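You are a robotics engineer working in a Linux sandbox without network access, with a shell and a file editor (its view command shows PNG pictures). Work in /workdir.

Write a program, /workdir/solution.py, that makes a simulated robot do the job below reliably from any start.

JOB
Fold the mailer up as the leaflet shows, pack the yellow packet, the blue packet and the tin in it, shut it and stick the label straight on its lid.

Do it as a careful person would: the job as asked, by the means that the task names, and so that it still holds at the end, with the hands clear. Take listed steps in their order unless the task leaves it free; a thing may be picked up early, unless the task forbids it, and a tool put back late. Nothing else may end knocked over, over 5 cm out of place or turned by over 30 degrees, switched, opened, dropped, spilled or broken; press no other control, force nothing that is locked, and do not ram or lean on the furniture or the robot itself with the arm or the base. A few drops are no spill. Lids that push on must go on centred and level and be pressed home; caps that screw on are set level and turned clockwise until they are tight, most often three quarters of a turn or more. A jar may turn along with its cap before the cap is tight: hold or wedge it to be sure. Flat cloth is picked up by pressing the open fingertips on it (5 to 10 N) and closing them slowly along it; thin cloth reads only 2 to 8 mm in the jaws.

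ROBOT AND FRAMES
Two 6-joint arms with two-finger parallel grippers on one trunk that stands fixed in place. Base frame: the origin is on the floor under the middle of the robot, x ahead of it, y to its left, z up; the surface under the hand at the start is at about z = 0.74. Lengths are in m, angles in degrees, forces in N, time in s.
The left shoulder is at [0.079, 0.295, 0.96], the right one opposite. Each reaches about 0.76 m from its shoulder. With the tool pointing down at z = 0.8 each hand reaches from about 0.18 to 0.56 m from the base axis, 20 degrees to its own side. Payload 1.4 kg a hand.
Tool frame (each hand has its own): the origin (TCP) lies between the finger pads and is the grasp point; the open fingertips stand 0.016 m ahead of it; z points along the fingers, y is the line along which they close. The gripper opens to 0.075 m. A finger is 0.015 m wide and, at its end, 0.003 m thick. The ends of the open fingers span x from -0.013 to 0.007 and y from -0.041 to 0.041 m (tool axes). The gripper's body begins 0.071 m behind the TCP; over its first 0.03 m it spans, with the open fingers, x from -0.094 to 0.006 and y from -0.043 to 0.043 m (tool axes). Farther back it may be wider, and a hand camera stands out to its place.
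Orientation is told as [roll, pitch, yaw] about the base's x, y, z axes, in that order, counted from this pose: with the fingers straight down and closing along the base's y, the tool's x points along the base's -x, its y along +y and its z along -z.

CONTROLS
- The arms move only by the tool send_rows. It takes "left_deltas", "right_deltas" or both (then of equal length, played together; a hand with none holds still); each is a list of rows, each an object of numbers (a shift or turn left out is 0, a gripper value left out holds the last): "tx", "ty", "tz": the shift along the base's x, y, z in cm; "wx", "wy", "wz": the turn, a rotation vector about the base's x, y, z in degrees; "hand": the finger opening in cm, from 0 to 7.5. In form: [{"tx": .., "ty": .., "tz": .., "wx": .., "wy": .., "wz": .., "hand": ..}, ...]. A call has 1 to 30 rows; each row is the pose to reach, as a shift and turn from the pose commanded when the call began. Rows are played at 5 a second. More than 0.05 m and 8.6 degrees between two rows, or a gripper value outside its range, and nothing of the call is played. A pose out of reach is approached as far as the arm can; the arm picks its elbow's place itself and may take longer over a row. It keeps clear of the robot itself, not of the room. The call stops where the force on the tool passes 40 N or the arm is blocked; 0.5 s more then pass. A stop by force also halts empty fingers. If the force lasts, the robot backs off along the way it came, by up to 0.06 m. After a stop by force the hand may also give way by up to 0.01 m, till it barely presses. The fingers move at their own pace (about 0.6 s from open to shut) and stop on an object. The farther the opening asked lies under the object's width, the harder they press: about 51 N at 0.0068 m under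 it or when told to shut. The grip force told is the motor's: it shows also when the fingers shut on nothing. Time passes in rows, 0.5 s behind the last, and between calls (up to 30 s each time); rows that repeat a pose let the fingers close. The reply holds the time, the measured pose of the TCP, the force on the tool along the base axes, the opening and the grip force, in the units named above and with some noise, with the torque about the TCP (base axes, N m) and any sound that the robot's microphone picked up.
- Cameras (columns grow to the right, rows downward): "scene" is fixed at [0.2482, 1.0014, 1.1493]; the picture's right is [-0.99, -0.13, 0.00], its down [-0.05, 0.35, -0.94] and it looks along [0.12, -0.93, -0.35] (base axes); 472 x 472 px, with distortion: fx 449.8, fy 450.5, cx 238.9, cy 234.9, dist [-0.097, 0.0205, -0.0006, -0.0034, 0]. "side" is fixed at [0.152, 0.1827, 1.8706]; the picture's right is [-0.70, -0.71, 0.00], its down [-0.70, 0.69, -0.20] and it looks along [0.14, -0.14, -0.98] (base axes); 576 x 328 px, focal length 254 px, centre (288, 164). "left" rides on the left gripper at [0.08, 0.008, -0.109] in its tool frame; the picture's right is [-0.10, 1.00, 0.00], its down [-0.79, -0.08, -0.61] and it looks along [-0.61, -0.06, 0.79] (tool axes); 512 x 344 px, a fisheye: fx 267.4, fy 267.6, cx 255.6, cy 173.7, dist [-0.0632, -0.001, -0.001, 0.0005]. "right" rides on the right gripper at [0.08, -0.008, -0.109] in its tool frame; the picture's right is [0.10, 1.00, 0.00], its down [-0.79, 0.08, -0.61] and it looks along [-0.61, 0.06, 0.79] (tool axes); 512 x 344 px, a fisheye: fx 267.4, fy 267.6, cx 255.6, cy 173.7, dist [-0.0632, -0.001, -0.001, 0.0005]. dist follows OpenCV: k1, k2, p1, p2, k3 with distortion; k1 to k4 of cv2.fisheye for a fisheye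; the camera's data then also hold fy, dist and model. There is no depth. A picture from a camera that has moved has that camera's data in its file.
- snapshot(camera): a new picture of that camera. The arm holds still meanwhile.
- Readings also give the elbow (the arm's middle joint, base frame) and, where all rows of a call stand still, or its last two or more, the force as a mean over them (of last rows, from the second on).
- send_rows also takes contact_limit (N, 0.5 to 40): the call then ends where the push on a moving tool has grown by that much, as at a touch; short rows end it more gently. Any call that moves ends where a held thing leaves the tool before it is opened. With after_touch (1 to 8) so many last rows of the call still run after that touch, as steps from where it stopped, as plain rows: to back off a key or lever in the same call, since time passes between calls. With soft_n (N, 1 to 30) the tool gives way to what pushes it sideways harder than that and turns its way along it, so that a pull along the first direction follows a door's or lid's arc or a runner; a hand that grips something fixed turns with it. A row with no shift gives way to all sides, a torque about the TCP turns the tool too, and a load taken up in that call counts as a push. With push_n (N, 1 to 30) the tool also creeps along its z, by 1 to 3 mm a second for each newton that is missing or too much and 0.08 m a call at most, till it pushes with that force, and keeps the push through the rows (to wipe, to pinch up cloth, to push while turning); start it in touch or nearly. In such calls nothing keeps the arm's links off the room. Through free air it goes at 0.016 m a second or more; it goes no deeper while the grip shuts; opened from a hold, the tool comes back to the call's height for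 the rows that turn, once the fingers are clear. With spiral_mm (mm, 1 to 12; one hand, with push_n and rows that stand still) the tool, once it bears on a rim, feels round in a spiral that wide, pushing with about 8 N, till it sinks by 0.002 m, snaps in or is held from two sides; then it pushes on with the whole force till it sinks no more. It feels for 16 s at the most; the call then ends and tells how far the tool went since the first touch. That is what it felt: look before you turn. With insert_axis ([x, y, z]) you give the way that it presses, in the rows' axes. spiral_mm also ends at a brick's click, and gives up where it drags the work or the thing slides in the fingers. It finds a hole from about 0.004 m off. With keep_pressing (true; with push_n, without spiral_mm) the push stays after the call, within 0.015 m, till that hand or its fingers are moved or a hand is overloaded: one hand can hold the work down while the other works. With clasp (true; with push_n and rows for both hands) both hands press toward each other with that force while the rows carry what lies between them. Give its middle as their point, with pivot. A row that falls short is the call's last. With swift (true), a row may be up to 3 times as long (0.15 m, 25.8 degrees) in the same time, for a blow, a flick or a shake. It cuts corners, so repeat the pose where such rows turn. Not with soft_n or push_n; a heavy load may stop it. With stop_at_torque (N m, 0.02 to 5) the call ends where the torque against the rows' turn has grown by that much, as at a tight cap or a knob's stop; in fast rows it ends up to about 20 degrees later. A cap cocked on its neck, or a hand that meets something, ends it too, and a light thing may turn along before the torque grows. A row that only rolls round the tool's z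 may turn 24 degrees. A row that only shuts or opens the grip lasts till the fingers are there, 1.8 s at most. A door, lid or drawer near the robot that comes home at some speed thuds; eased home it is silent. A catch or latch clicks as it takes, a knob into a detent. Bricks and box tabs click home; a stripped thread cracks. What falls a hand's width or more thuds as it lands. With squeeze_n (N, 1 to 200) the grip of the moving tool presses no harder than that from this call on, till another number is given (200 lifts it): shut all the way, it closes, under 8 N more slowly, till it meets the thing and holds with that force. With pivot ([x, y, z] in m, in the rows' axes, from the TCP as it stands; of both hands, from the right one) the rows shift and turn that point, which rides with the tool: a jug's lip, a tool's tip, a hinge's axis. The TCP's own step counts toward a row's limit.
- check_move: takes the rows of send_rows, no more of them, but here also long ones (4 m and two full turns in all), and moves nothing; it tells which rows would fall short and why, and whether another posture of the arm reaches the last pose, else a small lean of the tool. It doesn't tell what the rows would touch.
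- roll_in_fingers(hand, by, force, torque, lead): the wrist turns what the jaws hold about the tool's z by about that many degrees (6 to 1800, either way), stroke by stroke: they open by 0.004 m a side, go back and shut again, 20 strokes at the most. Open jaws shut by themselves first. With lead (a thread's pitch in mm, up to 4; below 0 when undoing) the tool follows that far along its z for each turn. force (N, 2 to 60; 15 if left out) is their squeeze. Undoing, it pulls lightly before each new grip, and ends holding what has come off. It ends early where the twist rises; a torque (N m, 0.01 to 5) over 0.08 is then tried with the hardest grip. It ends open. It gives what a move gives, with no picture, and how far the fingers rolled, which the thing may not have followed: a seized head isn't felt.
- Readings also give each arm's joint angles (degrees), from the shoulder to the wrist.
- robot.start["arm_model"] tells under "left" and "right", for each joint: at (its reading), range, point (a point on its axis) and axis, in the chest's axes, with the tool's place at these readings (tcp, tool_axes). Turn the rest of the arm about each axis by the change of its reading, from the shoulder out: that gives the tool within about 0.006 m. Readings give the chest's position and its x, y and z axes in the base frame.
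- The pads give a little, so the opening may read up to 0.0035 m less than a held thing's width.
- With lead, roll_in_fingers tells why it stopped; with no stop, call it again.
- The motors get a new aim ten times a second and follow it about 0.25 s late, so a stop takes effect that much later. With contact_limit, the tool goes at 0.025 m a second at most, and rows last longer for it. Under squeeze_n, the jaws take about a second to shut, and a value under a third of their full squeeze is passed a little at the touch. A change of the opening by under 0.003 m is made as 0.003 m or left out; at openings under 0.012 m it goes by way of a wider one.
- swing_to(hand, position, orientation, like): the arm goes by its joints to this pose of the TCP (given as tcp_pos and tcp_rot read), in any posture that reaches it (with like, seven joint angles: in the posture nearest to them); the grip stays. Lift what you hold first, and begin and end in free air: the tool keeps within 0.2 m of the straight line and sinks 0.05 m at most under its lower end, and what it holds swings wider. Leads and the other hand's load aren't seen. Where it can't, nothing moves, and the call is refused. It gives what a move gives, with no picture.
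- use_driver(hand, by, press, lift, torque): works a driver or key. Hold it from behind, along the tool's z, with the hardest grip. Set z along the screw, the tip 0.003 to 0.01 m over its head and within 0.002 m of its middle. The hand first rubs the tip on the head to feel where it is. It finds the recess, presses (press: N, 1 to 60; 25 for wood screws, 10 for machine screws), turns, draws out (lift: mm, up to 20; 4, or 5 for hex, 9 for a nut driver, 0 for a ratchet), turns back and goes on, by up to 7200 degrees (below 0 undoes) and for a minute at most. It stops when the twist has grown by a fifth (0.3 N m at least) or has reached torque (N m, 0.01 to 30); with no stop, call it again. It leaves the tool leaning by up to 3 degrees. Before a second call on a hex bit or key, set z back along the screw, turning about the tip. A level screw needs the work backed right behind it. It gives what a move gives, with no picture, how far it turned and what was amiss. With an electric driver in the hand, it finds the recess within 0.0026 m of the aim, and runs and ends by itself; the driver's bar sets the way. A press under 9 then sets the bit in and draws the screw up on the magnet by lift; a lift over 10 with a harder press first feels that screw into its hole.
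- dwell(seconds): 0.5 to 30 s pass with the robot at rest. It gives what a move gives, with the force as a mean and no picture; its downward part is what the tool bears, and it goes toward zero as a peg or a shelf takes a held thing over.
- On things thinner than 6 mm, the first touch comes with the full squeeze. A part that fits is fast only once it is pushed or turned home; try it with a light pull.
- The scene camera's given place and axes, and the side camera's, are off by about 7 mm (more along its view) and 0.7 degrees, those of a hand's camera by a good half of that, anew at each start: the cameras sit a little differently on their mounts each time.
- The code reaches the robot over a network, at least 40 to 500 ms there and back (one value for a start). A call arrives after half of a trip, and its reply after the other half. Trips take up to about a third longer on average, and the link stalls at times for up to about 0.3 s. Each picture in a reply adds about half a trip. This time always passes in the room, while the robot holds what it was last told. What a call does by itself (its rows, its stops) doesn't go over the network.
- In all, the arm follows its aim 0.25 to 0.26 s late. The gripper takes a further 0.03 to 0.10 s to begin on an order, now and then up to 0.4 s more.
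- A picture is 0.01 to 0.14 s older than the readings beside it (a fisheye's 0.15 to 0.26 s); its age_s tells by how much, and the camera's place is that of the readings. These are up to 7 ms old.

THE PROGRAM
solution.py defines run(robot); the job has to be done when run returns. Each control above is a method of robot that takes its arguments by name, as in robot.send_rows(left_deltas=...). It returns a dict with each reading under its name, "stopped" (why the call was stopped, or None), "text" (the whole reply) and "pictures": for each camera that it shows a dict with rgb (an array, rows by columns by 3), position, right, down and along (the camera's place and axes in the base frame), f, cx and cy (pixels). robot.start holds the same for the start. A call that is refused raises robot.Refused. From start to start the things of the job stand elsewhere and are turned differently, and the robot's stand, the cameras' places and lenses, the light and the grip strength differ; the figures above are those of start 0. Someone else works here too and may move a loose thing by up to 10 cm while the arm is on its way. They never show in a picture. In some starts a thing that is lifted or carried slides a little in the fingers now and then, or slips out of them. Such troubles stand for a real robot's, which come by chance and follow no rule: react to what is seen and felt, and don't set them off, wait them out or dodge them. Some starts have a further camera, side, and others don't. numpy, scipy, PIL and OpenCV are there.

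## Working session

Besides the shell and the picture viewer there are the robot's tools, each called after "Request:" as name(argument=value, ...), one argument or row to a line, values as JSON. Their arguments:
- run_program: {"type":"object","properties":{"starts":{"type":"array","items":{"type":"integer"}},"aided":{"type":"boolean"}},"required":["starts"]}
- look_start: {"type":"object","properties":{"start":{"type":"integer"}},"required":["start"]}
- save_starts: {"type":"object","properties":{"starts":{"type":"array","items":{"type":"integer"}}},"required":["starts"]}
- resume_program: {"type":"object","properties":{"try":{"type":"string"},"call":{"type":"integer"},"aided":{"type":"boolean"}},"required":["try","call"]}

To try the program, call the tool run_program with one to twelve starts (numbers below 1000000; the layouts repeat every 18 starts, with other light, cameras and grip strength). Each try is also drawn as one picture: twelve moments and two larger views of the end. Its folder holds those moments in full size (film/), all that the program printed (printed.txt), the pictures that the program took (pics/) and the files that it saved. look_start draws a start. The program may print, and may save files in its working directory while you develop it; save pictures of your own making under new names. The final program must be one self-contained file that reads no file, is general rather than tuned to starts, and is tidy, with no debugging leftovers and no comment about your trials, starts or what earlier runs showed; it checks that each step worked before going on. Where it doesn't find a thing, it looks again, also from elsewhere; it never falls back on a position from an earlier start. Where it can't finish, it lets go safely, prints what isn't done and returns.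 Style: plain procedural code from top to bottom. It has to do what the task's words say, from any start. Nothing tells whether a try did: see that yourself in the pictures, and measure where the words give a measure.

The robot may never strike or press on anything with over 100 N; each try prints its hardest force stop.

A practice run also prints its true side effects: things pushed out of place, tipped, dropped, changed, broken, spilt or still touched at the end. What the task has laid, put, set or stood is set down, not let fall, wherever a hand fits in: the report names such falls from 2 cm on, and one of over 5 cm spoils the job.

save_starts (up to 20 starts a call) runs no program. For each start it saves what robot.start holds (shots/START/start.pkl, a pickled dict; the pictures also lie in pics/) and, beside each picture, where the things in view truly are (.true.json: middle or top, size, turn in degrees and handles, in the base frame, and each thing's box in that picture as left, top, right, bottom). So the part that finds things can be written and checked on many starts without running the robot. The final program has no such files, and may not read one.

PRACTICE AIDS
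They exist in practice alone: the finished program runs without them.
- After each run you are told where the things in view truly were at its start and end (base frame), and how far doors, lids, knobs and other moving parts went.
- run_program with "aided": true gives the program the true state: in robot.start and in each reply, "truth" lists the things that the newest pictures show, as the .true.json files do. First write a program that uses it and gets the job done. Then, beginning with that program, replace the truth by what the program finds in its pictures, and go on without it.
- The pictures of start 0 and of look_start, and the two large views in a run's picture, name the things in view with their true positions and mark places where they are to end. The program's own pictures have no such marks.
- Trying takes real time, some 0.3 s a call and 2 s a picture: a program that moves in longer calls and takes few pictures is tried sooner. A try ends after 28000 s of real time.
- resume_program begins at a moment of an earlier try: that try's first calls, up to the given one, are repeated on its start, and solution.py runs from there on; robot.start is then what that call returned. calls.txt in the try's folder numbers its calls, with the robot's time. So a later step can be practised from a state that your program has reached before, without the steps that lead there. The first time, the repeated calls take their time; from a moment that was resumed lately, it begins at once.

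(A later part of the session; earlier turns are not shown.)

```bash
cd /workdir; cat src/c_model.py src/d_fold.py
```

```text
# ---------------------------------------------------------------- the mailer's panels

def both_ways(half):
    return half + [(-x, y) for x, y in half[::-1]]


def mailer_panels():
    """name: (parent, hinge's distance from the middle, way out from the hinge, outline), in mm on the flat blank."""
    panels = {
        "base": (None, 0, (0, 0), both_ways([(90.7, -54), (90.7, 54)])),
        "front": ("base", 54, (0, -1), both_ways([(10, -126), (87.3, -126), (87.3, -54)])),
        "back": ("base", 54, (0, 1), both_ways([(87.3, 54), (87.3, 127)])),
        "lid": ("back", 127, (0, 1), both_ways([(79.3, 127), (79.3, 231.6)])),
        "tuck": ("lid", 231.6, (0, 1), both_ways([(75, 231.6), (75, 278), (72, 287), (65, 294.5), (55, 297.5)]))}
    ear = [(87.3, 56), (137.5, 56), (137.5, 108), (113, 123), (87.3, 124)]
    sided = {
        "front ear": ("front", 87.3, [(x, -y) for x, y in ear[::-1]]),
        "back ear": ("back", 87.3, ear),
        "wing": ("lid", 79.3, [(79.3, 128), (95, 133), (110, 141), (125, 153), (138, 166), (143.5, 175), (143.5, 202), (79.3, 224)]),
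        "outer": ("base", 90.7, [(90.7, -55.5), (164, -55.5), (164, 55.5), (90.7, 55.5)]),
        "top": ("outer", 164, [(164, -52), (170.5, -51), (170.5, 51), (164, 52)]),
        "inner": ("top", 170.5, [(170.5, -51), (241.5, -48), (241.5, -37), (244, -36), (244, -19), (241.5, -18), (241.5, 18),
                                 (244, 19), (244, 36), (241.5, 37), (241.5, 48), (170.5, 51)])}
    for hand, sg in SIDE.items():
        for name, (parent, hinge, outline) in sided.items():
            parent = parent if parent in panels else f"{hand} {parent}"
            panels[f"{hand} {name}"] = (parent, hinge, (sg, 0), [(sg * x, y) for x, y in outline[::sg]])
    return panels


PANELS = mailer_panels()


def folded(angles):
    """For each panel, the pose that takes it from the flat blank to where these hinge angles put it."""
    frames = {None: np.eye(4)}
    for name, (parent, hinge, out, _) in PANELS.items():
        R = turn((out[1], -out[0], 0), angles.get(name, 0))
        point = np.array([out[0] * hinge / 1000, out[1] * hinge / 1000, CARD / 2])
        frames[name] = frames[parent] @ pose(R, point - R @ point)
    return frames


# ---------------------------------------------------------------- folding the walls

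def expect(angles):
    """Look at the mailer after a step that should have left these hinges at about these angles."""
    S["angles"].update(angles)
    return locate(*angles)


def on_panel(panel, x, y):
    """Where a point of the flat blank is now."""
    return apply(folded(S["angles"])[panel], (x / 1000, y / 1000, CARD / 2)) * 1000


def press(hand, x, y, R, load, z=4.0):
    """Set the shut fingertips down from above and press with the given force."""
    use_tip(hand)
    go(hand, at((x, y, z + 7), R), 0, step=0.02, rest=0)
    return go(hand, [at((x, y, z), R), (at((x, y, z), R), pushing(*load))], step=0.003)


def let_up(hand, height=20):
    T = S["aim"][hand]
    return go(hand, [T, shifted(T, UP * height / 1000)], step=0.02, rest=0)


def scoop(hand, x, y, heading, sg):
    """Get the rear finger under a flat edge: lift it by friction, then swing the fingertip's other corner under it."""
    corner = np.array([-7, -20 * sg, 16.0])
    ahead = np.array([cosd(heading), sind(heading), 0])
    edge = np.array([x, y, 0.0])
    use_tip(hand, corner)

    def place(forward, z, yaw, tilt, swing, push=0, down=0):
        R = lean(heading + sg * yaw, tilt, 90 * sg) @ turn((0, 1, 0), -swing)
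        return at(edge + ahead * forward + UP * z, R, corner), pushing(*(ahead * push - UP * down))

    for yaw, tilt, push in ((9, 16, 3.5), (6, 12, 4.2), (13, 20, 3.5), (9, 10, 3.2)):
        level = (yaw, tilt, -5 - yaw * tilt / 57)
        travel(hand, place(-6, 30, *level)[0], 40, rest=0)
        go(hand, place(-6, 8, *level), step=0.02, rest=0)
        go(hand, [place(-6, 0, *level), place(-6, 0, *level, down=1.5)], step=0.003)
        edge[2] = tip_place(hand)[2]
        go(hand, place(0, 0, *level, push, 1.5), step=0.003)
        edge += ahead * ((tip_place(hand) - edge) @ ahead)
        go(hand, [place(0, 0, *level, push), place(0, 12, *level, push)], step=0.006)
        go(hand, place(0, 12, yaw, tilt, 22, push), twist=4)
        sh(hand, "swung")  #DBG
        if (tip_place(hand) - edge) @ ahead < 5:
            go(hand, [place(0, 12, 0, 30, 22, push), place(4, 12, 0, 50, 22, 2), place(18, 14, 0, 50, 20)], step=0.006, rest=0)
            return
        go(hand, [place(-8, 16, yaw, tilt, 0), place(-8, 30, yaw, tilt, 0)], rest=0)
    raise Failed("no finger got under the card")


def arc(hinge, out, radius, angles, R, tip=TIP, push=0.0):
    """Waypoints that take a fingertip round a level hinge, pressing the way it goes."""
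    hinge, out = np.array(hinge, float), np.array([*out, 0.0])
    return [(at(hinge + radius * (out * cosd(a) + UP * sind(a)), R, tip), pushing(*(push * (UP * cosd(a) - out * sind(a)))))
            for a in angles]


def fold_front():
    x, hinge, out = -28, (-28, -54, 1.4), (0, -1)
    hold = lean(-70, 35, -90)
    travel("left", at((x, 150, 60), hold), 0, rest=0)
    press("left", x, 150, hold, (0, -1, -11))
    scoop("right", x, -126, 90, 1)
    R, pad = lean(90, 55, 90), (0, -20, 16)
    use_tip("right", pad)
    go("right", at((x, -105, 10), R, pad), step=0.006)
    let_up("left", 30)
    go("left", at((x, 5, 32), hold), rest=0)
    go("left", at((x, 5, 14), hold), step=0.008, rest=0)
    move({"left": [at((x, 5, 4), hold), (at((x, 5, 4), hold), pushing(0, -1.5, -12))],
          "right": [(at((x, -105, 10), R, pad), pushing(0, 0.5, 2))]}, step=0.003, rest=0)
    sh("right", "held")  #DBG
    go("right", arc(hinge, out, 52, range(30, 91, 15), R, pad, 3), step=0.012)
    sh("right", "up")  #DBG
    go("right", arc(hinge, out, 52, [70, 50, 35], R, pad), step=0.02, rest=0)
    draw_back("right", 45)
    let_up("left", 12)
    press("left", x, 42, hold, (0, -1, -10))
    expect({"front": 40})
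    use_tip("right")
    x, hinge = -10, (-10, -54, 1.4)
    go("right", [at((x, -130, 24), R), at((x, -106, 20), R)], 0, step=0.015, rest=0)
    R = lean(90, 48, 90)
    go("right", arc(hinge, out, 52, [30, 50], R) + arc(hinge, out, 52, range(70, 151, 20), R, push=2.5), step=0.015, rest=0)
    go("right", (S["aim"]["right"], pushing(0, 1.5, -6.5)))
    sh("right", "over")  #DBG
    let_up("left", 90)
    sh("right", "done")  #DBG
    S["angles"].update({"left front ear": -10, "right front ear": -10})
    expect({"front": 141})


def fold_back():
    x, hinge, out = 0, (0, 54, 1.4), (0, 1)
    travel("left", at((x, 304, 90), lean(-90, 20, -90)), 40, rest=0)
    scoop("left", x, 297.5, -90, -1)
    R, pad = lean(-77, 52, -90), (0, 20, 16)
    use_tip("left", pad)
    go("left", arc(hinge, out, 220, range(12, 113, 10), R, pad, 0.7), step=0.03)
    sh("left", "up")  #DBG
    go("left", arc(hinge, out, 220, [97, 82, 67], R, pad) + arc(hinge, out, 275, [60], R, pad))
    sh("left", "off")  #DBG
    expect({"back": 48})
    use_tip("left")
    R = lean(-80, 60, -90)
    go("left", [at((x, 265, 180), lean(-80, 46, -90)), at((x, 232, 70), R), at((x, 170, 28), R)], 0, rest=0)
    go("left", at((x, 105, 26), R), step=0.02)
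    sh("left", "behind")  #DBG
    pin = [(S["aim"]["right"], S["push"]["right"])]
    for a, push, y, z, tilt, load in ((55, 0, 0, 0, 0, 0), (75, 1, 0, 0, 0, 0), (95, 2.5, 0, 0, 0, 0), (110, 2.5, -13, 28, 58, (2, -4)), (125, 2.5, -16, 27, 62, (2, -3)),
                                  (132, 2.5, -45, 27, 62, (1.5, -1)), (140, 3, -58, 22, 64, (0.5, 0)), (146, 8, -63, 20, 64, (0, 0))):
        T = arc(hinge, out, 55, [a], lean(-80, np.interp(a, [50, 110], [60, 42]), -90))[0][0]
        dip = np.interp(a, [55, 140, 146], [-20, 68, 85])
        pin = [(at((-10, y, z), lean(90, tilt, 90)), pushing(0, *load))] if tilt else pin
        move({"left": [(T, pushing(0, -push * cosd(dip), -push * sind(dip)))], "right": pin}, step=0.012)
    sh("left", "over")  #DBG
    S["reply"] = S["robot"].dwell(seconds=10)
    sh("left", "over")  #DBG
    R = lean(-80, 45, -90)
    go("left", arc(hinge, out, 58, [140, 120, 100, 80, 60], R), step=0.015, rest=0)
    draw_back("left", 60)
    draw_back("right", 40)
    sh("left", "done")  #DBG
    S["angles"].update({"left front ear": 0, "right front ear": 0})
    expect({"front": 84, "back": 78})


def hold_front(hand):
    """Take the front wall by its faces, leaning away from the other side."""
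    sg = SIDE[hand]
    grasp = at((42 * sg, on_panel("front", 0, -106)[1], 52), lean(90 + 90 * sg, 28), (0, 0, 0))
    use_tip(hand)
    travel(hand, shifted(grasp, UP * 0.06 - grasp[:3, 2] * 0.02), 45, rest=0)
    go(hand, grasp, step=0.02)
    go(hand, grasp, 0)
    S["aim"][hand] = true_pose(hand)
    sh(hand, "grasp")  #DBG


def hold_lid(hand):
    """Take the lid by its upper corner and stand the back wall upright."""
    sg = SIDE[hand]

    def grasp(y, angle, back=0):
        R = turn((1, 0, 0), angle - 90) @ lean(90 + 90 * sg, 30, 180)
        return at(np.array([62 * sg, y, 158]) - R[:, 2] * back, R)

    y = on_panel("lid", 0, 215)[1]
    use_tip(hand)
    travel(hand, grasp(y, 90, 80), OPEN, rest=0)
    go(hand, grasp(y, 88), step=0.02)
    go(hand, [(grasp(y, 88), np.zeros(3), w) for w in (60, 45, 30, 20, 10, 0)])
    sh(hand, "lid")  #DBG
    go(hand, [(grasp(y, 88), -7 * UP), (grasp(54, 91), -7 * UP)], step=0.01)
    sh(hand, "upright")  #DBG


def hold_side(hand, y, z, back):
    """Take a finished side wall between the jaws and weigh the mailer down."""
    T = at((87.5 * SIDE[hand], y, z), astride(hand, 0, back))
    go(hand, T, 30)
    go(hand, T, 0)
    go(hand, (T, -4 * UP))
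    sh(hand, "side")  #DBG


def let_go(hand, opening, distance):
    go(hand, S["aim"][hand], opening)
    draw_back(hand, distance)


def carry(hand, places, load=2):
    """Lead the held mailer through the given poses."""
    grasp = inv(S["box"]) @ S["aim"][hand]
    path, before = [], S["box"]
    for place in places:
        path += [(between(before, place, s) @ grasp, -load * UP) for s in np.linspace(0, 1, int(gap(before, place)[1] / 15) + 2)[1:]]
        before = place
    S["box"] = before
    return go(hand, path, step=0.02, twist=5)


# For an ear at -20, 50, 100 and 150 degrees: the tool's heading, tilt and roll, and the fingertip's height.
EAR_PUSH = {-1: ((-34, -24, -16, -6), (38, 47, 53, 58), (85, 85, 85, 85), (22, 28, 31, 35)),
            1: ((-6, -50, -56, -66), (65, 64, 55, 56), (82, 82, 45, 10), (40, 45, 49, 49))}


def fold_ear(hand, end):
    """Turn an ear in, and on against its wall, so that it springs back no farther than square."""
    sg = SIDE[hand]
    use_tip(hand)

    def place(angle, push=0):
        heading, tilt, roll, z = (np.interp(angle, (-20, 50, 100, 150), row) for row in EAR_PUSH[end])
        along, across = np.array([sg * cosd(angle), -end * sind(angle), 0]), np.array([sg * sind(angle), end * cosd(angle), 0])
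        point = np.array([87.3 * sg, 54 * end, z]) + 35 * along + 5 * across
        return at(point, lean(90 + sg * (90 + heading), tilt, roll * sg)), pushing(*(-push * across))

    start = place(-28)[0]
    travel(hand, shifted(start, pushing(0.055 * sg, 0, 0.04)), 0, rest=0)
    go(hand, [shifted(start, pushing(0.03 * sg, 0, 0)), start], step=0.02, rest=0)
    go(hand, [place(a, 1.5) for a in (0, 25, 50, 75, 100, 130, 156)], step=0.012, rest=15)
    sh(hand, "ear")  #DBG
    go(hand, [place(a) for a in (130, 100, 75)], step=0.012, rest=0)
    go(hand, shifted(place(75)[0], pushing(0.07 * sg, 0, 0.015)), rest=0)
    sh(hand, "ears")  #DBG


def astride(hand, tilt, back=0):
    """The jaws across the hand's own side wall, tilted toward the mailer's middle and toward its back."""
    return turn((1, 0, 0), back) @ lean(90 + 90 * SIDE[hand], tilt, 90 * SIDE[hand])


def seat_tabs(hand):
    """Lever the inner wall's foot over its slots, then press the wall home with the palm while the jaws let go."""
    sg, clicks = SIDE[hand], S["clicks"]
    use_tip(hand)
    go(hand, [(at((87.5 * sg, 17, 34), astride(hand, 0, 40)), np.zeros(3), 14.5)], step=0.012, twist=5, rest=0)
    levered = at((93 * sg, 17, 24), astride(hand, -11, 40))
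    go(hand, levered, step=0.003, twist=3)
    sh(hand, "levered")  #DBG
    use_tip(hand, (6, 0, -66))
    go(hand, (levered, pushing(-1.5 * sg, 0, -20)), rest=3)
    sh(hand, "hooked")  #DBG
    upright = at((87.5 * sg, 17, 25), astride(hand, 0, 40))
    go(hand, [(upright, pushing(-2.5 * sg, 0, -load), 24) for load in (20, 24)], twist=3, rest=4)
    sh(hand, "home")  #DBG
    go(hand, upright)
    use_tip(hand)
    return S["clicks"] - clicks


def stand_back_wall():
    """The left hand, which holds the lid, keeps the back wall upright wherever the mailer has slid."""
    for _ in range(3):
        lean_back = tip_place("left")[1] - 53
        print("#DBG lean", lean_back)
        if abs(lean_back) < 5:
            return
        go("left", [(S["aim"]["left"], -7 * UP), (shifted(S["aim"]["left"], pushing(0, -lean_back / 1000, 0)), -7 * UP)], step=0.01)
        locate()


def lift_flap(hand, y):
    """Tip the mailer with the other hand, so that this one's fingertips get under the side flap."""
    sg, holder, level, R = SIDE[hand], OTHER[hand], S["box"], astride(hand, 50)
    edge, angle = (137.5, 15) if hand == "right" else (90.7, 18)
    pivot = pose(p=(-edge * sg / 1000, 0, 0))
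    use_tip(hand)
    travel(hand, at((sg * 260, y, 85), R), 0, rest=0)
    carry(holder, [level @ pivot @ pose(turn((0, 1, 0), -angle * sg)) @ inv(pivot)], 4)
    sh(holder, "tilted")  #DBG
    tilted, S["box"] = S["box"], level
    go(hand, [at((sg * 240, y, 66), R), at((sg * 205, y, 66), R)], step=0.02)
    S["box"] = tilted
    carry(holder, [level], 7)
    sh(hand, "under")  #DBG
    expect({f"{hand} outer": 30})


def fold_side(hand):
    sg, y = SIDE[hand], -24

    def facing(tilt, back=0):
        return astride(hand, tilt, back)

    lift_flap(hand, y)
    if hand == "right":
        stand_back_wall()
    hinge, out = (sg * 90.7, y, 1.4), (sg, 0)
    go(hand, arc(hinge, out, 126, [35, 50, 65], facing(50), push=1) + arc(hinge, out, 124, [80, 94], facing(45, 10), push=1), step=0.02)
    sh(hand, "raised")  #DBG
    for angle, tilt, back, opening, radius in ((12, 42, 12, 75, 55), (35, 32, 15, 75, 57), (60, 22, 18, 75, 57), (90, 8, 20, 75, 56), (115, 2, 20, 68, 54), (140, 0, 20, 48, 50), (160, 0, 20, 30, 45), (176, 0, 24, 16, 40)):
        tip = (0, sg * opening / 2, 16)
        point = (sg * (86 - radius * sind(angle) - 3 * (angle > 100)), y, 77 + radius * cosd(angle))
        go(hand, (at(point, facing(tilt, back), tip), pushing(-2 * sg * cosd(min(angle, 90)), 0, -2 * sind(angle)), opening), step=0.012, twist=5, rest=0)
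        sh(hand, "roll %d" % angle)  #DBG


def face_robot():
    """Take the mailer by its front wall and turn that wall toward the robot."""
    let_up("right", 80)
    travel("right", parked("right"))
    go("left", [shifted(S["aim"]["left"], pushing(-0.15, 0.03, 0.05)), at((-150, 60, 175), lean(-20, 30)), at((-95, -56, 150), lean(0, 28))])
    locate("front", "back")
    hold_front("left")
    x, y = S["work"]
    carry("left", [on_table(x + 0.006, y - 0.02, -22), on_table(max(x, 0.405), y, -52), on_table(0.41, 0.16, -82)])
    sh("left", "carried")  #DBG


def finish_side(hand):
    fold_side(hand)
    if hand == "left":
        let_go("right", 40, 60)
        go("right", shifted(S["aim"]["right"], (0, -0.08, 0)))
    clicks = seat_tabs(hand)
    print("#DBG clicks", clicks)
    if not clicks:
        raise Failed(f"the {hand} wall's tabs did not go home")
    S["angles"].update({f"{hand} {name}": 90 for name in ("outer", "top", "inner", "front ear", "back ear")}, front=89, back=89)


PACKING = (0.41, 0.085, -84)


def fold_sides():
    locate("front", "back")
    fold_ear("right", -1)
    let_go("left", 45, 70)
    go("left", at((-170, -20, 210), lean(10, 25, -40)))
    S["angles"]["right front ear"] = 92
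    locate("front", "back", "right front ear")
    hold_lid("left")
    expect({"back": 90, "lid": 0})
    stand_back_wall()
    fold_ear("right", 1)
    expect({"right back ear": 92})
    checkpoint("rears")  #DBG
    finish_side("right")
    hold_side("right", -14, 48, 35)
    let_go("left", 45, 70)
    go("left", at((-190, 0, 210), lean(10, 25, -40)))
    locate("lid", "right top")
    checkpoint("rside")  #DBG
    carry("right", [on_table(0.42, 0.116, -88)])
    locate()
    fold_ear("left", 1)
    expect({"left back ear": 92})
    fold_ear("left", -1)
    expect({"left front ear": 92})
    checkpoint("lears")  #DBG
    finish_side("left")
    hold_side("left", 5, 45, 35)
    carry("left", [on_table(*PACKING)])
    locate("lid", "left top")
```

```bash
cd /workdir; cat src/c_table.py; cat exp.py
```

```text
# ---------------------------------------------------------------- fingertip work in the mailer's frame (mm)

TIP = np.array([0, 0, 16.0])


def at(point, R, tip=TIP):
    return S["box"] @ tool(point, R, tip)


def pushing(x, y, z):
    return S["box"][:3, :3] @ np.array([x, y, z], float)


def use_tip(hand, tip=TIP):
    S["tip"][hand] = np.array(tip) / 1000


def tip_place(hand):
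    return apply(inv(S["box"]) @ true_pose(hand), S["tip"][hand]) * 1000


def travel(hand, T, grip=None, **options):
    return go(hand, joint_path(hand, S["aim"][hand], T), grip, **options)


def backed(T, distance):
    return shifted(T, -T[:3, 2] * distance / 1000)


def draw_back(hand, distance):
    """Along the tool's own axis."""
    return go(hand, [S["aim"][hand], backed(S["aim"][hand], distance)], rest=0)


def overlook(hand, point, far):
    """A picture of a point from as nearly above as the hand's camera gets."""
    for tilt in range(-12, 60, 4):
        R = lean(radial(hand, point)[1], tilt)
        T = pose(R, point - R @ (nominal_mount(hand)[:3, 3] + far * unit((-0.33, 0, 1))))
        if can_reach(hand, T, 12):
            glide(hand, T, OPEN)
            break
    return look(hand)


# ---------------------------------------------------------------- handling the goods

GOOD_RIM = dense(np.array([(1, 1), (-1, 1), (-1, -1), (1, -1)]) * GOOD[:2] / 2)


def search_goods(names):
    missing = set(names)
    near = [S["goods"][name][:2, 3] for name in names if name in S["goods"]]
    for x, y in near + [(0.45, 0.33), (0.6, 0.35), (0.45, 0.48), (0.32, 0.35), (0.52, 0.2), (0.68, 0.28), (0.62, 0.48), (0.38, 0.18)]:
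        view = overlook("left", np.array([x, y, TABLE]), 0.32)
        for name in HUES:
            place = find_good(view, name)
            if place is not None and (name in missing or name in S["goods"]):
                S["goods"][name] = place
                missing.discard(name)
                dbg_place(name, place)  #DBG
        if not missing:
            return
    raise Failed("not found: " + ", ".join(sorted(missing)))


def search_label():
    near = [S["feeder"][:2, 3]] if S["feeder"][2, 3] else []
    for x, y in near + [(0.42, -0.33), (0.3, -0.33), (0.53, -0.33), (0.42, -0.2), (0.42, -0.46), (0.6, -0.42), (0.56, -0.2)]:
        place = find_label(overlook("right", np.array([x, y, TABLE + LABEL_HEIGHT]), 0.28))
        if place is not None:
            S["feeder"] = place
            dbg_place("label", place)  #DBG
            return
    raise Failed("the label was not found")


def good_grasp(place, tilt):
    """The left tool astride a good that lies at this place, tilted along its length."""
    return place @ tool((0, 0, 3.5 + 6 * sind(tilt)), lean(0, tilt))


def can_grasp(place, tilt):
    grasp = good_grasp(place, tilt)
    return all(can_reach("left", T, 10) for T in (grasp, shifted(grasp, UP * 0.04), backed(grasp, 100)))


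def way_to_grasp(place, tilts=(18, 22, 26)):
    """The first tilt at which a good can be taken, with its place turned to suit; None if there is none."""
    ways = ((tilt, place @ pose(turn(UP, flip))) for tilt in tilts for flip in (0, 180))
    return next((way for way in ways if can_grasp(way[1], way[0])), None)


def hook_good(place):
    """Draw a good that lies too far off nearer, by one end, with the shut fingers."""
    ends = apply(place, [(0.035, 0, 0), (-0.035, 0, 0)])
    end = min(ends, key=lambda point: radial("left", point)[0])
    heading = radial("left", end)[1]
    out = np.array([cosd(heading), sind(heading), 0])
    behind = min(0.023 / max(abs(out @ place[:3, 1]), 0.01), 0.035) + 0.012
    R = lean(heading, 50, -90)
    hook = tool((end + out * behind + UP * 0.011) * 1000, R)
    if not can_reach("left", hook, 3):
        raise Failed("a thing to be packed lies out of reach")
    use_tip("left")
    glide("left", shifted(hook, UP * 0.03 - out * 0.03), 0)
    go("left", shifted(hook, UP * 0.012), step=0.015, rest=0)
    go("left", [hook, (hook, -2.5 * UP)], step=0.003)
    drawn = shifted(hook, -out * 0.085)
    go("left", [(drawn, -2.5 * UP), drawn, shifted(drawn, UP * 0.04)], step=0.008)


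def holds_good():
    return abs(width("left") - 45) < 5


def pick_good(name):
    """Take a good up from the table. Gives the tool's tilt."""
    use_tip("left")
    for _ in range(8):
        way = way_to_grasp(S["goods"][name], (18, 22, 26, 10, 30, 34, 38, 2, -8))
        if way is None:
            hook_good(S["goods"][name])
            search_goods([name])
            continue
        tilt, place = way
        glide("left", backed(good_grasp(place, tilt), 100), 66)
        seen_at = find_good(look("left"), name)
        if seen_at is None:
            search_goods([name])
            continue
        dbg_place(name, seen_at)  #DBG
        S["goods"][name] = min(seen_at, seen_at @ pose(turn(UP, 180)), key=lambda T: gap(T, place)[1])
        if gap(S["goods"][name], place)[0] > 0.012 or gap(S["goods"][name], place)[1] > 8:
            continue
        grasp = good_grasp(S["goods"][name], tilt)
        go("left", shifted(grasp, UP * 0.03), rest=0)
        go("left", grasp, step=0.006)
        go("left", grasp, 0, squeeze_n=25)
        sh("left", "picked")  #DBG
        if holds_good():
            go("left", shifted(grasp, UP * 0.035), step=0.012)
        if holds_good():
            return tilt
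        go("left", [(S["aim"]["left"], np.zeros(3), 66), backed(grasp, 100)])
        search_goods([name])
    raise Failed(f"the {name} could not be picked up")


def set_down(T):
    go("left", shifted(T, UP * 0.01), step=0.015, rest=0)
    go("left", [T, (T, -3 * UP)], step=0.003)
    sh("left", "set")  #DBG
    go("left", T, 54)


def out_of_the_way(place):
    rim = apply(place, GOOD_RIM)[:, :2]
    return min(np.linalg.norm(rim - middle, axis=1).min() for middle in (S["work"], (0.41, 0.14))) > 0.3


def parking_place(name, tilt):
    """A free place beside the working area from which the good is easy to take again."""
    others = np.vstack([apply(T, GOOD_RIM) for other, T in S["goods"].items() if other != name])
    places = [on_table(x, y, yaw) for x in np.arange(S["edge"] + 0.04, 0.6, 0.02) for y in np.arange(0.54, 0.2, -0.02) for yaw in range(-45, 106, 15)]
    for place in sorted(places, key=lambda T: np.linalg.norm(T[:2, 3] - (0.3, 0.6)) + 0.0003 * abs(flat(T)[2] - 70)):
        if out_of_the_way(place) and from_block(apply(inv(place), others), 0, (0.07, 0.05, 1)).min() > 0 and can_grasp(place, tilt) and way_to_grasp(place):
            return place
    raise Failed(f"no room to put the {name} aside")


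def clear_goods():
    """Put aside what lies where the blank will be turned, and bring nearer what is hard to reach."""
    for _ in range(7):
        names = [name for name, place in S["goods"].items() if not (out_of_the_way(place) and way_to_grasp(place))]
        if not names:
            return glide("left", parked("left"), OPEN)
        name = min(names, key=lambda name: np.linalg.norm(S["goods"][name][:2, 3] - (0.36, 0.56)))
        tilt = pick_good(name)
        place = parking_place(name, tilt)
        above = shifted(good_grasp(place, tilt), UP * 0.035)
        glide("left", above)
        if holds_good():
            set_down(good_grasp(place, tilt))
            go("left", above, rest=0)
            S["goods"][name] = place
        search_goods([name])
    raise Failed("the goods could not be put aside")


# ---------------------------------------------------------------- turning the flat blank

# Pairs of opposite edges by which the blank can be clasped: a point on each, and the way into the card from the first.
CLASPS = [((-x, y), (x, y), 0) for x, y in ((137.5, -86), (137.5, 86), (143.5, 188), (241.5, 0), (75, 256))]
CLASPS += [((x, -126), (x, 297.5), 90) for x in (-42, 42)]
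CLASPS = [(a + (way,), b + (way + 180,))[::order] for a, b, way in CLASPS for order in (1, -1)]
MIDDLE = pose(p=(0, 0.045, 0))
CLASP_OPENING = 16


def clasp_pose(hand, box, edge, roll, out=0, z=0):
    """One fingertip on the card; the other, a little lower but clear of the table, against its edge."""
    x, y, way = edge
    inward = box[:3, :3] @ (cosd(way), sind(way), 0)
    along = cross(UP, inward)
    point = apply(box, (x / 1000, y / 1000, 0))
    far, heading = radial(hand, point)
    tilt = np.clip(np.interp(far, (0.38, 0.6), (6, 55)) * (along @ (cosd(heading), sind(heading), 0)), -40, 40)
    R = turn(along, -5.4) @ axes(along * sind(tilt) - UP * cosd(tilt), along * roll)
    pad = (-1, -np.sign(R[:, 1] @ inward) * CLASP_OPENING / 2, 16)
    return tool(point * 1000 - inward * out + UP * (z + 1.2 + 6 * abs(sind(tilt))), R, pad)


def plan_stroke(goal):
    """How to clasp the blank, and the places through which it can then be led toward the goal."""
    start, end = flat(S["box"] @ MIDDLE), flat(goal @ MIDDLE)
    end[2] = start[2] + wrap(end[2] - start[2])
    turning = np.r_[end[:2], start[2]]
    way = [*np.linspace(start, turning, int(np.linalg.norm(turning - start) / 0.015) + 1, endpoint=False), *np.linspace(turning, end, int(abs(end - start)[2] / 5) + 2)]
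    way = [on_table(*place) @ inv(MIDDLE) for place in way]

    def fits(box, holds, z=0):
        poses = [clasp_pose(hand, box, *hold, 0, z) for hand, hold in zip(HANDS, holds)]
        return all(can_reach(hand, T) and apply(T, TIP / 1000)[0] > nearest for hand, T in zip(HANDS, poses)) and apart(*poses) > 0.07

    best = (None, [])
    for nearest in S["edge"] - np.arange(0.02, 0.12, 0.03):
        for edges, rolls in product(CLASPS, product((1, -1), repeat=2)):
            holds = list(zip(edges, rolls))
            if fits(way[0], holds, 50):
                count = next((i for i, box in enumerate(way) if not fits(box, holds)), len(way))
                best = max(best, (dict(zip(HANDS, holds)), way[:count]), key=lambda plan: len(plan[1]))
        if len(best[1]) >= min(5, len(way)):
            break
    if len(best[1]) < 2:
        raise Failed("the blank cannot be turned from where it lies")
    return best


def find_blank():
    for attempt in range(3):
        if locate():
            return
        if attempt:
            move({hand: glide_path(hand, parked(hand)) for hand in HANDS}, dict.fromkeys(HANDS, OPEN), rest=4)
        S["box"] = search_blank([look("scene"), look("left"), look("right")])[0]
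    if not locate():
        raise Failed("the blank is not to be seen")


def turn_blank():
    """Bring the blank to the working area, with its lid to the left."""
    goal = on_table(*S["work"], 5) @ inv(MIDDLE)
    for _ in range(10):
        if gap(S["box"], goal)[0] < 0.022 and gap(S["box"], goal)[1] < 6:
            return
        holds, way = plan_stroke(goal)
        print("#DBG stroke", np.round(flat(way[0]), 3), np.round(flat(way[-1]), 3), holds)

        def clasped(boxes, out, z, inward=0, down=0):
            return {hand: [(clasp_pose(hand, box, edge, roll, out, z), box[:3, :3] @ (inward * cosd(edge[2]), inward * sind(edge[2]), -down)) for box in boxes]
                    for hand, (edge, roll) in holds.items()}

        for hand in HANDS:
            use_tip(hand)
        move({hand: glide_path(hand, path[0][0]) for hand, path in clasped(way[:1], 8, 50).items()}, dict.fromkeys(HANDS, CLASP_OPENING), rest=4)
        find_blank()
        if gap(S["box"], way[0])[0] > 0.012 or gap(S["box"], way[0])[1] > 5:
            continue
        move(clasped([S["box"]], 8, 8), step=0.02, rest=0)
        move(clasped([S["box"]], 8, 0, 0, 3), step=0.003)
        sh("left", "landed")  #DBG
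        sh("right", "landed")  #DBG
        move(clasped([S["box"]], 0, 0, 2.5, 3), step=0.003)
        sh("left", "clasped")  #DBG
        sh("right", "clasped")  #DBG
        for i in range(1, len(way), 5):
            if not move(clasped(way[i:i + 5], 0, 0, 2.5, 3), step=0.009, rest=1):
                break
            S["box"] = way[i:i + 5][-1]
            sh("left", "led")  #DBG
            sh("right", "led")  #DBG
            if max(gap(S["aim"][hand], true_pose(hand))[0] for hand in HANDS) > 0.02:
                break
        move(clasped([S["box"]], 4, 0, 0, 1), step=0.004, rest=0)
        move({hand: [shifted(true_pose(hand), UP * z) for z in (0.01, 0.1)] for hand in HANDS}, step=0.02, rest=4)
        find_blank()
    raise Failed("the blank could not be turned")


def choose_work_area():
    """The table reaches at least as near as the things on it, and it is free at least as far as the blank."""
    nearest = [apply(place, GOOD_RIM)[:, 0].min() for place in S["goods"].values()]
    S["edge"] = min(*nearest, S["feeder"][0, 3] - 0.03, S["box"][0, 3] - 0.085, (S["box"] @ MIDDLE)[0, 3] - 0.1, 0.35)
    farthest = np.clip(apply(S["box"], RIM)[:, 0].max(), 0.635, 0.7)
    S["work"] = np.array([max(farthest - 0.26, S["edge"] + 0.085), np.clip(S["feeder"][1, 3] + 0.37, 0.1, 0.16)])


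def set_out():
    search_label()
    glide("right", parked("right"))
    search_goods(HUES)
    choose_work_area()
def stages():
    fold_front(); checkpoint('front')
    fold_back(); checkpoint('back')
    face_robot(); checkpoint('held')
    fold_sides(); checkpoint('sides')
    pack(); checkpoint('packed')
    fold_flaps(); checkpoint('flaps')
    shut(); checkpoint('shut')
    label_mailer()
def run(robot):
    start_up(Counter(robot)); S['truth']=robot.start.get('truth'); t0=tbox()
    def job():
        calibrate(); S['tcorr']=S['box']@inv(t0); print('tcorr',flat(inv(t0)@S['box']),'t',S['reply']['clock']); checkpoint('cal')
        set_out(); print('work',S['work'],S['edge'])
        clear_goods(); checkpoint('clear')
        turn_blank(); S['tcorr']=S['box']@inv(tbox()); S['subst']=1; checkpoint('turned')
        stages()
    guarded(job)
```

```bash
cd /workdir; cat src/c_see.py src/dbg.py
```

```text
# ---------------------------------------------------------------- seeing the mailer

def dense(outline):
    corners = np.c_[outline, np.zeros(len(outline))] / 1000
    return np.vstack([np.linspace(a, b, int(np.linalg.norm(b - a) / 0.006) + 1, endpoint=False) for a, b in zip(corners, np.roll(corners, -1, 0))])


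LOOPS = [dense(panel[3]) for panel in PANELS.values()]
RIM = np.vstack(LOOPS)
RIM_STEP = np.vstack([np.roll(loop, -1, 0) - loop for loop in LOOPS])
RIM_PANEL = np.concatenate([np.full(len(loop), i) for i, loop in enumerate(LOOPS)])
HINGES = list(PANELS)[1:]


def panel_frames(state):
    """The panels' poses for a state: the mailer's x, y and yaw, then its hinges' angles."""
    frames = folded(dict(zip(HINGES, state[3:])))
    return on_table(*state[:3]) @ np.array([frames[name] for name in PANELS])


def placed(frames, panels, points):
    return np.einsum("nij,nj->ni", frames[panels, :3, :3], points) + frames[panels, :3, 3]


def silhouette(view, frames, T):
    """Where the mailer would show, and the rims of the panels' faces that are turned to the camera."""
    inner = ((T[:3, 3] - frames[:, :3, 3]) * frames[:, :3, 2]).sum(1) > CARD / 2
    rim = RIM + np.outer(inner[RIM_PANEL], UP * CARD)
    pixels = project(view, placed(frames, RIM_PANEL, rim), T)
    mask = np.zeros(view["light"].shape, np.uint8)
    for i in range(len(LOOPS)):
        cv2.fillPoly(mask, [np.round(pixels[RIM_PANEL == i] * 16).astype(np.int32)], 1, shift=4)
    return mask, rim


def weigh(view):
    """Adds to a view how much each pixel speaks for card: not at all where an arm may hide it."""
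    hidden = np.zeros(view["light"].shape, np.uint8)
    for hand in set(HANDS) - {view["name"]}:
        for centre, radius in zip(*balls(hand, true_pose(hand))):
            sight = centre - view["pose"][:3, 3]
            if unit(sight) @ view["pose"][:3, 2] > 0.1:
                cv2.circle(hidden, np.round(project(view, centre)).astype(int).tolist(), int(view["f"] * radius / np.linalg.norm(sight)), 1, -1)
    level = np.percentile(view["light"], 70)
    pink = np.clip((view["pink"] - 0.17) * 12, -1, 1)
    view["evidence"] = pink * np.where(pink > 0, view["light"] > 0.2 * level, (view["light"] > 0.55 * level) & (hidden == 0))
    view["hidden"] = hidden * (pink < 0)
    return view


def rough_fit(views, state, spread):
    """Climb to the state whose silhouettes cover the most card and the least else."""
    def score(x):
        frames = panel_frames(x)
        covers = [(v["evidence"][silhouette(v, frames, v["pose"])[0] > 0].sum(), np.linalg.norm(v["pose"][:3, 3] - frames[0, :3, 3])) for v in views]
        return sum(cover * (max(far, 0.15) / v["f"]) ** 2 for v, (cover, far) in zip(views, covers)) - 2e-5 * (((x - state) / spread) ** 2).sum()

    best, top = state, score(state)
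    for size in (1.5, 0.7, 0.3):
        for _ in range(4):
            before = top
            for step in np.diag(spread * size)[np.r_[True, True, True, spread[3:] > 6]]:
                for x in (best + step, best - step):
                    best, top = max((best, top), (x, score(x)), key=lambda pair: pair[1])
            if top == before:
                break
    return best


def outline_edges(view, frames, T, reach):
    """Points of the silhouette: panel, place on it, normal in the picture and the edge found along it; and how many were in sight."""
    mask, rim = silhouette(view, frames, T)
    points = rim + RIM_STEP / 2
    pixels = project(view, placed(frames, RIM_PANEL, points), T)
    along = project(view, placed(frames, RIM_PANEL, points + RIM_STEP / 2), T) - pixels
    normals = along[:, ::-1] * [1, -1] / (np.linalg.norm(along, axis=1, keepdims=True) + 1e-9)
    ahead, behind = (sum(sample(mask, pixels + normals * d * sg, 1) for d in (1.6, 5)) for sg in (1, -1))
    normals[behind < ahead] *= -1
    keep = np.flatnonzero((np.minimum(ahead, behind) == 0) & (np.maximum(ahead, behind) > 0) & (sample(view["hidden"], pixels + 3 * normals, 1) == 0))
    offsets, found = pink_edges(view, pixels[keep], normals[keep], reach)
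    in_sight = found | (abs(sample(view["evidence"], pixels[keep] + 3 * normals[keep]) * sample(view["evidence"], pixels[keep] - 3 * normals[keep])) > 0.3)
    keep = keep[found]
    return (RIM_PANEL[keep], points[keep], normals[keep], pixels[keep] + normals[keep] * offsets[found, None]), in_sight.sum()


def fine_fit(views, state, expected, spread):
    """Fit state and cameras to the pink edges. Gives the state, its uncertainty and the share of the outline that agrees."""
    loose = [[0.012] * 3 + [0.008] * 3 if v["name"] == "scene" else [0.003] * 3 + [0.001] * 3 for v in views]
    scale, count = np.r_[spread, np.ravel(loose)], len(state)
    x = np.r_[state - expected, np.zeros(6 * len(views))] / scale

    def unpack(x):
        values = x * scale
        return panel_frames(expected + values[:count]), [v["pose"] @ nudge(n) for v, n in zip(views, values[count:].reshape(-1, 6))]

    def misfit(x):
        frames, poses = unpack(x)
        return np.concatenate([((project(v, placed(frames, panels, points), T) - target) * normals).sum(1)
                               for v, T, (panels, points, normals, target) in zip(views, poses, edges)])

    for reach in (20, 14, 9, 6, 4, 3):
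        frames, poses = unpack(x)
        edges, in_sight = zip(*(outline_edges(v, frames, T, reach) for v, T in zip(views, poses)))
        errors = misfit(x)
        slopes = np.stack([(misfit(x + step) - errors) / 1e-3 for step in np.eye(len(x)) * 1e-3], 1)
        step = np.zeros(len(x))
        for _ in range(6):
            weights = 0.25 / (1 + ((errors + slopes @ step) / (reach / 4)) ** 2) ** 1.5
            stiffness = (slopes.T * weights) @ slopes + np.eye(len(x))
            step = -np.linalg.solve(stiffness, (slopes.T * weights) @ errors + x)
        x = x + step
    doubt = np.sqrt(np.diag(np.linalg.inv(stiffness))) * scale
    return expected + (x * scale)[:count], doubt[:count], (abs(errors + slopes @ step) < 1.5).sum() / (sum(in_sight) + 10)


def fit_mailer(views, box, angles, unsure):
    expected = np.r_[flat(box), [angles.get(name, 0) for name in HINGES]]
    spread = np.r_[0.02, 0.02, 8, [15 if name in unsure else 3 for name in HINGES]]
    fit = fine_fit(views, expected, expected, spread)
    if fit[2] < 0.85:
        fit = max(fit, fine_fit(views, rough_fit(views, expected, spread), expected, spread), key=lambda f: f[2])
    return fit


def locate(*unsure, cameras=("left", "right", "scene")):
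    """Take the mailer's place, and the angles of the hinges named, from new pictures."""
    views = [weigh(look(name)) for name in cameras]
    state, doubt, share = fit_mailer(views, S["box"], S["angles"], unsure)
    state, doubt, share = seen(views, unsure, state, doubt, share)  #DBG
    if share < 0.55 or doubt[:2].max() > 0.003:
        return False
    S["box"] = on_table(*state[:3])
    S["angles"].update({name: state[3 + HINGES.index(name)] for name in unsure})
    return True


# ---------------------------------------------------------------- seeing the goods and the label

GOOD = np.array([116.0, 46, 16])
HUES = {"tin": 25, "yellow packet": 70, "blue packet": 223}
LABEL_HEIGHT = 0.075


def find_good(view, name):
    """The good's place, if the picture shows all of it lying flat."""
    cell = 0.0015
    grid = plane((0.5, 0.3), 0.45, cell, GOOD[2] / 2000)
    red, green, blue = view["tint"].transpose(2, 0, 1)
    coloured = (abs(wrap(np.degrees(np.arctan2(green - blue, red - green)) - HUES[name])) < 13) & (np.hypot(green - blue, red - green) > 0.24)
    mask = (sample(coloured.astype(np.float32), project(view, grid)) > 0.5).astype(np.uint8)
    mask = cv2.morphologyEx(cv2.morphologyEx(mask, cv2.MORPH_CLOSE, np.ones((5, 5))), cv2.MORPH_OPEN, np.ones((2, 2)))
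    for contour in cv2.findContours(mask, cv2.RETR_EXTERNAL, cv2.CHAIN_APPROX_SIMPLE)[0]:
        corners = grid[0, 0, :2] + (cv2.boxPoints(cv2.minAreaRect(contour))[:, ::-1] - 0.5) * cell
        short, long = sorted([corners[1] - corners[0], corners[2] - corners[1]], key=np.linalg.norm)
        place = on_table(*corners.mean(0), np.degrees(np.arctan2(long[1], long[0])))
        sight = apply(inv(place), view["pose"][:3, 3])
        extra = np.linalg.norm([long, short], axis=1) * 1000 - GOOD[:2] - GOOD[2] * abs(sight[:2] / sight[2])
        if -10 < extra.min() and extra.max() < 7:
            return place
    return None


def find_label(view):
    """The label's place on its feeder, if the picture shows it."""
    def rectangle(x, near, far):
        return np.array([(-x, near), (x, near), (x, far), (-x, far)]) / 1000

    patches = [(rectangle(58, -19, 95), -1), (rectangle(30, -19, 45), 2)]
    middle, reach, cell, yaws = (0.42, -0.3), 0.42, 0.004, np.arange(0, 360, 6)
    for _ in range(2):
        grid = plane(middle, reach, cell, LABEL_HEIGHT)
        level = 0.6 * np.percentile(view["light"], 70)
        above_fingers = view["light"][:int(view["cy"])]
        evidence = np.clip(3 * np.log((sample(above_fingers, project(view, grid), level) + 1) / level), -1, 1)
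        place, share = match(evidence, grid, patches, yaws)
        middle, reach, cell, yaws = place[:2, 3], 0.13, 0.0008, flat(place)[2] + np.arange(-7, 7.1, 0.5)
    return shifted(place, UP * LABEL_HEIGHT) if share > 0.75 else None


import pickle
np.set_printoptions(precision=4, suppress=True, linewidth=200)
MUTE=[]
def angles(t=None):
    t=t or S['reply'].get('truth') or []
    m=[x for x in t if x['name']=='mailer']
    return ' '.join(f"{''.join(w[0] for w in x['name'].split()[1:]) if x['name']!='mailer lid' else 'lid'}={x['now']:.0f}" for x in t if abs(x.get('now',0))>2.5 and not any(k in x['name'] for k in MUTE))+(" |%.0f %.0f %.0f %.0f t%.0f"%(*np.array(m[0]['centre'])*1000,m[0]['yaw'],m[0]['tilt']) if m else '')
def sh(h,tag=''):
    pt=S['tip'][h]*1000
    f=lambda T:apply(inv(S['box'])@T,np.array(pt)/1000)*1000
    j=lambda v,n=0:','.join('%.*f'%(n,x) for x in v)
    print(tag,h[0],'t%.0f'%S['reply']['clock'],j(f(true_pose(h))),'e',j(f(true_pose(h))-f(S['aim'][h])),'F',j(force(h)@S['box'][:3,:3]),'w%.1f'%width(h),angles())
def dump():
    print('STATE',repr({k:{h:np.round(S[k][h],6).tolist() for h in HANDS} for k in ('offset','mount','slack','sent','aim')}|{'box':np.round(S['box'],6).tolist()}))
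import base64, zlib
class Counter:
    def __init__(s,r,n=0): s.r=r; s.n=n; s.start=r.start; s.Refused=r.Refused
    def __getattr__(s,k):
        f=getattr(s.r,k)
        def g(**kw):
            s.n+=1; o=f(**kw)
            for l in o.get('text','').splitlines():
                if l and not l.startswith(('left_','right_','clock','chest','truth','right joints','left joints','stops so far','taken','picture','scene','left:','right:')): print('!!',l[:170])
            if 'truth' in o: S['truth']=o['truth']; S['truths']=S.get('truths',[])[-3:]+[o['truth']]
            return o
        return g
def checkpoint(name):
    st={k:v for k,v in S.items() if k not in ('robot',)}; st['calls']=S['robot'].n
    st['reply']={k:v for k,v in S['reply'].items() if k!='pictures'}
    pickle.dump(st,open(f'ck_{name}.pkl','wb')); print('CK',name,S['robot'].n)
def restore(robot):
    S.clear(); S.update(pickle.loads(zlib.decompress(base64.b64decode(CKPT)))); S['robot']=Counter(robot,S['calls'])
    S.setdefault('clicks',0); S.setdefault('grip',{h:float(np.clip(round(width(h)),0,75)) for h in HANDS}); S.setdefault('push',{h:np.zeros(3) for h in HANDS}); S.setdefault('tip',{h:np.array([0,0,.016]) for h in HANDS})

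def FB(*f): return S['box'][:3,:3]@np.array(f,float)
def tip(h): return apply(inv(S['box'])@true_pose(h),S['tip'][h])*1000
def tbox():
    m=[x for x in S['truth'] if x['name']=='mailer']
    return on_table(*m[0]['centre'][:2],m[0]['yaw']) if m else None
def sync():
    if 'tcorr' not in S: S['tcorr']=S['box']@inv(tbox())
    if tbox() is not None: S['box']=S['tcorr']@tbox()
def ang(n): return [x['now'] for x in S['truth'] if x['name']=='mailer '+n]
def fest(h):
    """force at the tip from the joints' deflection, box frame"""
    q=ik(h,read_pose(h))[0]; qc=ik(h,S['sent'][h])[0]; J=jacobian(h,q,apply(read_pose(h),S['tip'][h]))[:,:3]
    w=1/(LAG*STIFFNESS); return np.linalg.lstsq(J*w[:,None],(qc-q)*STIFFNESS*w,rcond=None)[0]@S['box'][:3,:3]
def both(paths,grips=None,**o): return move({h:joint_path(h,S['aim'][h],T) for h,T in paths.items()},grips,**o)
def A(): return angles().split('|')[0]
def cen(n):
    r=[x['centre'] for x in S['truth'] if x['name']=='mailer '+n]
    return np.array(r[0]) if r else np.full(3,np.nan)
def guard(mm=25):
    m=[x for x in S['truth'] if x['name']=='mailer']; b=S['box']; sync()
    if m and (m[0]['tilt']>6 or gap(b,S['box'])[0]>mm/1000): raise Failed('box moved')
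def tnames(): return {x['name']:x for x in S.get('truth') or []}
def dbg_place(name,place):
    c=[x for x in S.get('truth') or [] if x['name']==name.split()[-1]]
    if not c: print('see',name,np.round(flat(place),3)); return
    t=min(c,key=lambda x:np.hypot(*(place[:2,3]-x['centre'][:2]))); T=S.get('tcorr',np.eye(4))@on_table(*t['centre'][:2],t['yaw']); d=flat(inv(T)@place)
    print('see',name,np.round(flat(place),3),'err %.0f,%.0f,%.1f'%(d[0]*1000,d[1]*1000,wrap(2*d[2])/2))
TN={'front':'front wall','back':'back wall','tuck':'tuck flap','lid':'lid'}|{f'{h} {a}':f'{h} {b}' for h in HANDS for a,b in (('front ear','front ear'),('back ear','back ear'),('wing','lid wing'),('outer','outer wall'),('top','wall top'),('inner','inner wall'))}
def seen(views,unsure,state,doubt,share):
    import time
    tr={}
    for t in S.get('truths',[])[-len(views):]: tr.update({x['name']:x for x in t})
    S['nloc']=S.get('nloc',0)+1; m=tr.get('mailer') or tr.get('mailer inside'); e=''
    if m:
        d=flat(inv(S.get('tcorr',np.eye(4))@on_table(*m['centre'][:2],m['yaw']))@on_table(*state[:3])); e='err %.1f,%.1f,%.1f t%s'%(d[0]*1000,d[1]*1000,d[2],m.get('tilt'))
    mv=flat(inv(S['box'])@on_table(*state[:3]))
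    print('LOC',S['nloc'],'t%.0f'%S['reply']['clock'],'share %.2f doubt %.1f moved %.0f,%.0f,%.0f'%(share,doubt[:2].max()*1000,mv[0]*1000,mv[1]*1000,mv[2]),e,' '.join('%s %.0f(%.0f)/%.0f'%(n,state[3+HINGES.index(n)],doubt[3+HINGES.index(n)],tr.get('mailer '+TN[n],{}).get('now',np.nan)) for n in unsure))
    pickle.dump(dict(views=[{k:v for k,v in w.items() if k not in('light','tint','pink','evidence')} for w in views],white=S['white'],box=S['box'],angles=dict(S['angles']),unsure=unsure,truth=tr,tcorr=S.get('tcorr'),state=state),open('loc%02d.pkl'%S['nloc'],'wb'))
    if m and 'tcorr' in S and S.get('subst'):
        state=state.copy(); bad=[]
        if np.hypot(*d[:2])>.006 or abs(d[2])>3 or share<.55 or doubt[:2].max()>.003: state[:3]=flat(S['tcorr']@on_table(*m['centre'][:2],m['yaw'])); bad.append('pose'); share=1; doubt=doubt*0
        for i,n in enumerate(HINGES):
            t=tr.get('mailer '+TN[n],{}).get('now')
            if t is not None and n in unsure and abs(t-state[3+i])>10: state[3+i]=t; bad.append(n)
        off=['%s %.0f/%.0f'%(n,S['angles'].get(n,0),tr['mailer '+TN[n]]['now']) for n in HINGES if n not in unsure and 'mailer '+TN[n] in tr and abs(tr['mailer '+TN[n]]['now']-S['angles'].get(n,0))>8]
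        if bad or off: print('   SUBST',bad,'OFF',off)
        if m.get('tilt',0)>20: raise Failed('tipped')
    return state,doubt,share
def lab(tag):
    look('right'); t=[x for x in S['truth'] if x['name']=='label']; B=tbox()
    print('label',tag,'t%.0f w%.2f'%(S['reply']['clock'],width('right')),' '.join(f"{x['centre']} {np.round(apply(inv(B),x['centre'])*1000) if B is not None else ''} yaw {x['yaw']}/{flat(B)[2] if B is not None else 0:.0f} tilt {x['tilt']} {x['foot_top_z']}" for x in t))

import builtins
def print(*a,**k):
    if __import__('os').environ.get('DRY'): return builtins.print(*a,**k)
    with open('log.txt','a') as f: builtins.print(*a,file=f,**k)
def guarded(f):
    import traceback
    try: f()
    except Exception as e: print(traceback.format_exc()[-700:]); builtins.print('FAILED',repr(e)[:150],'t',S['reply']['clock'])
```

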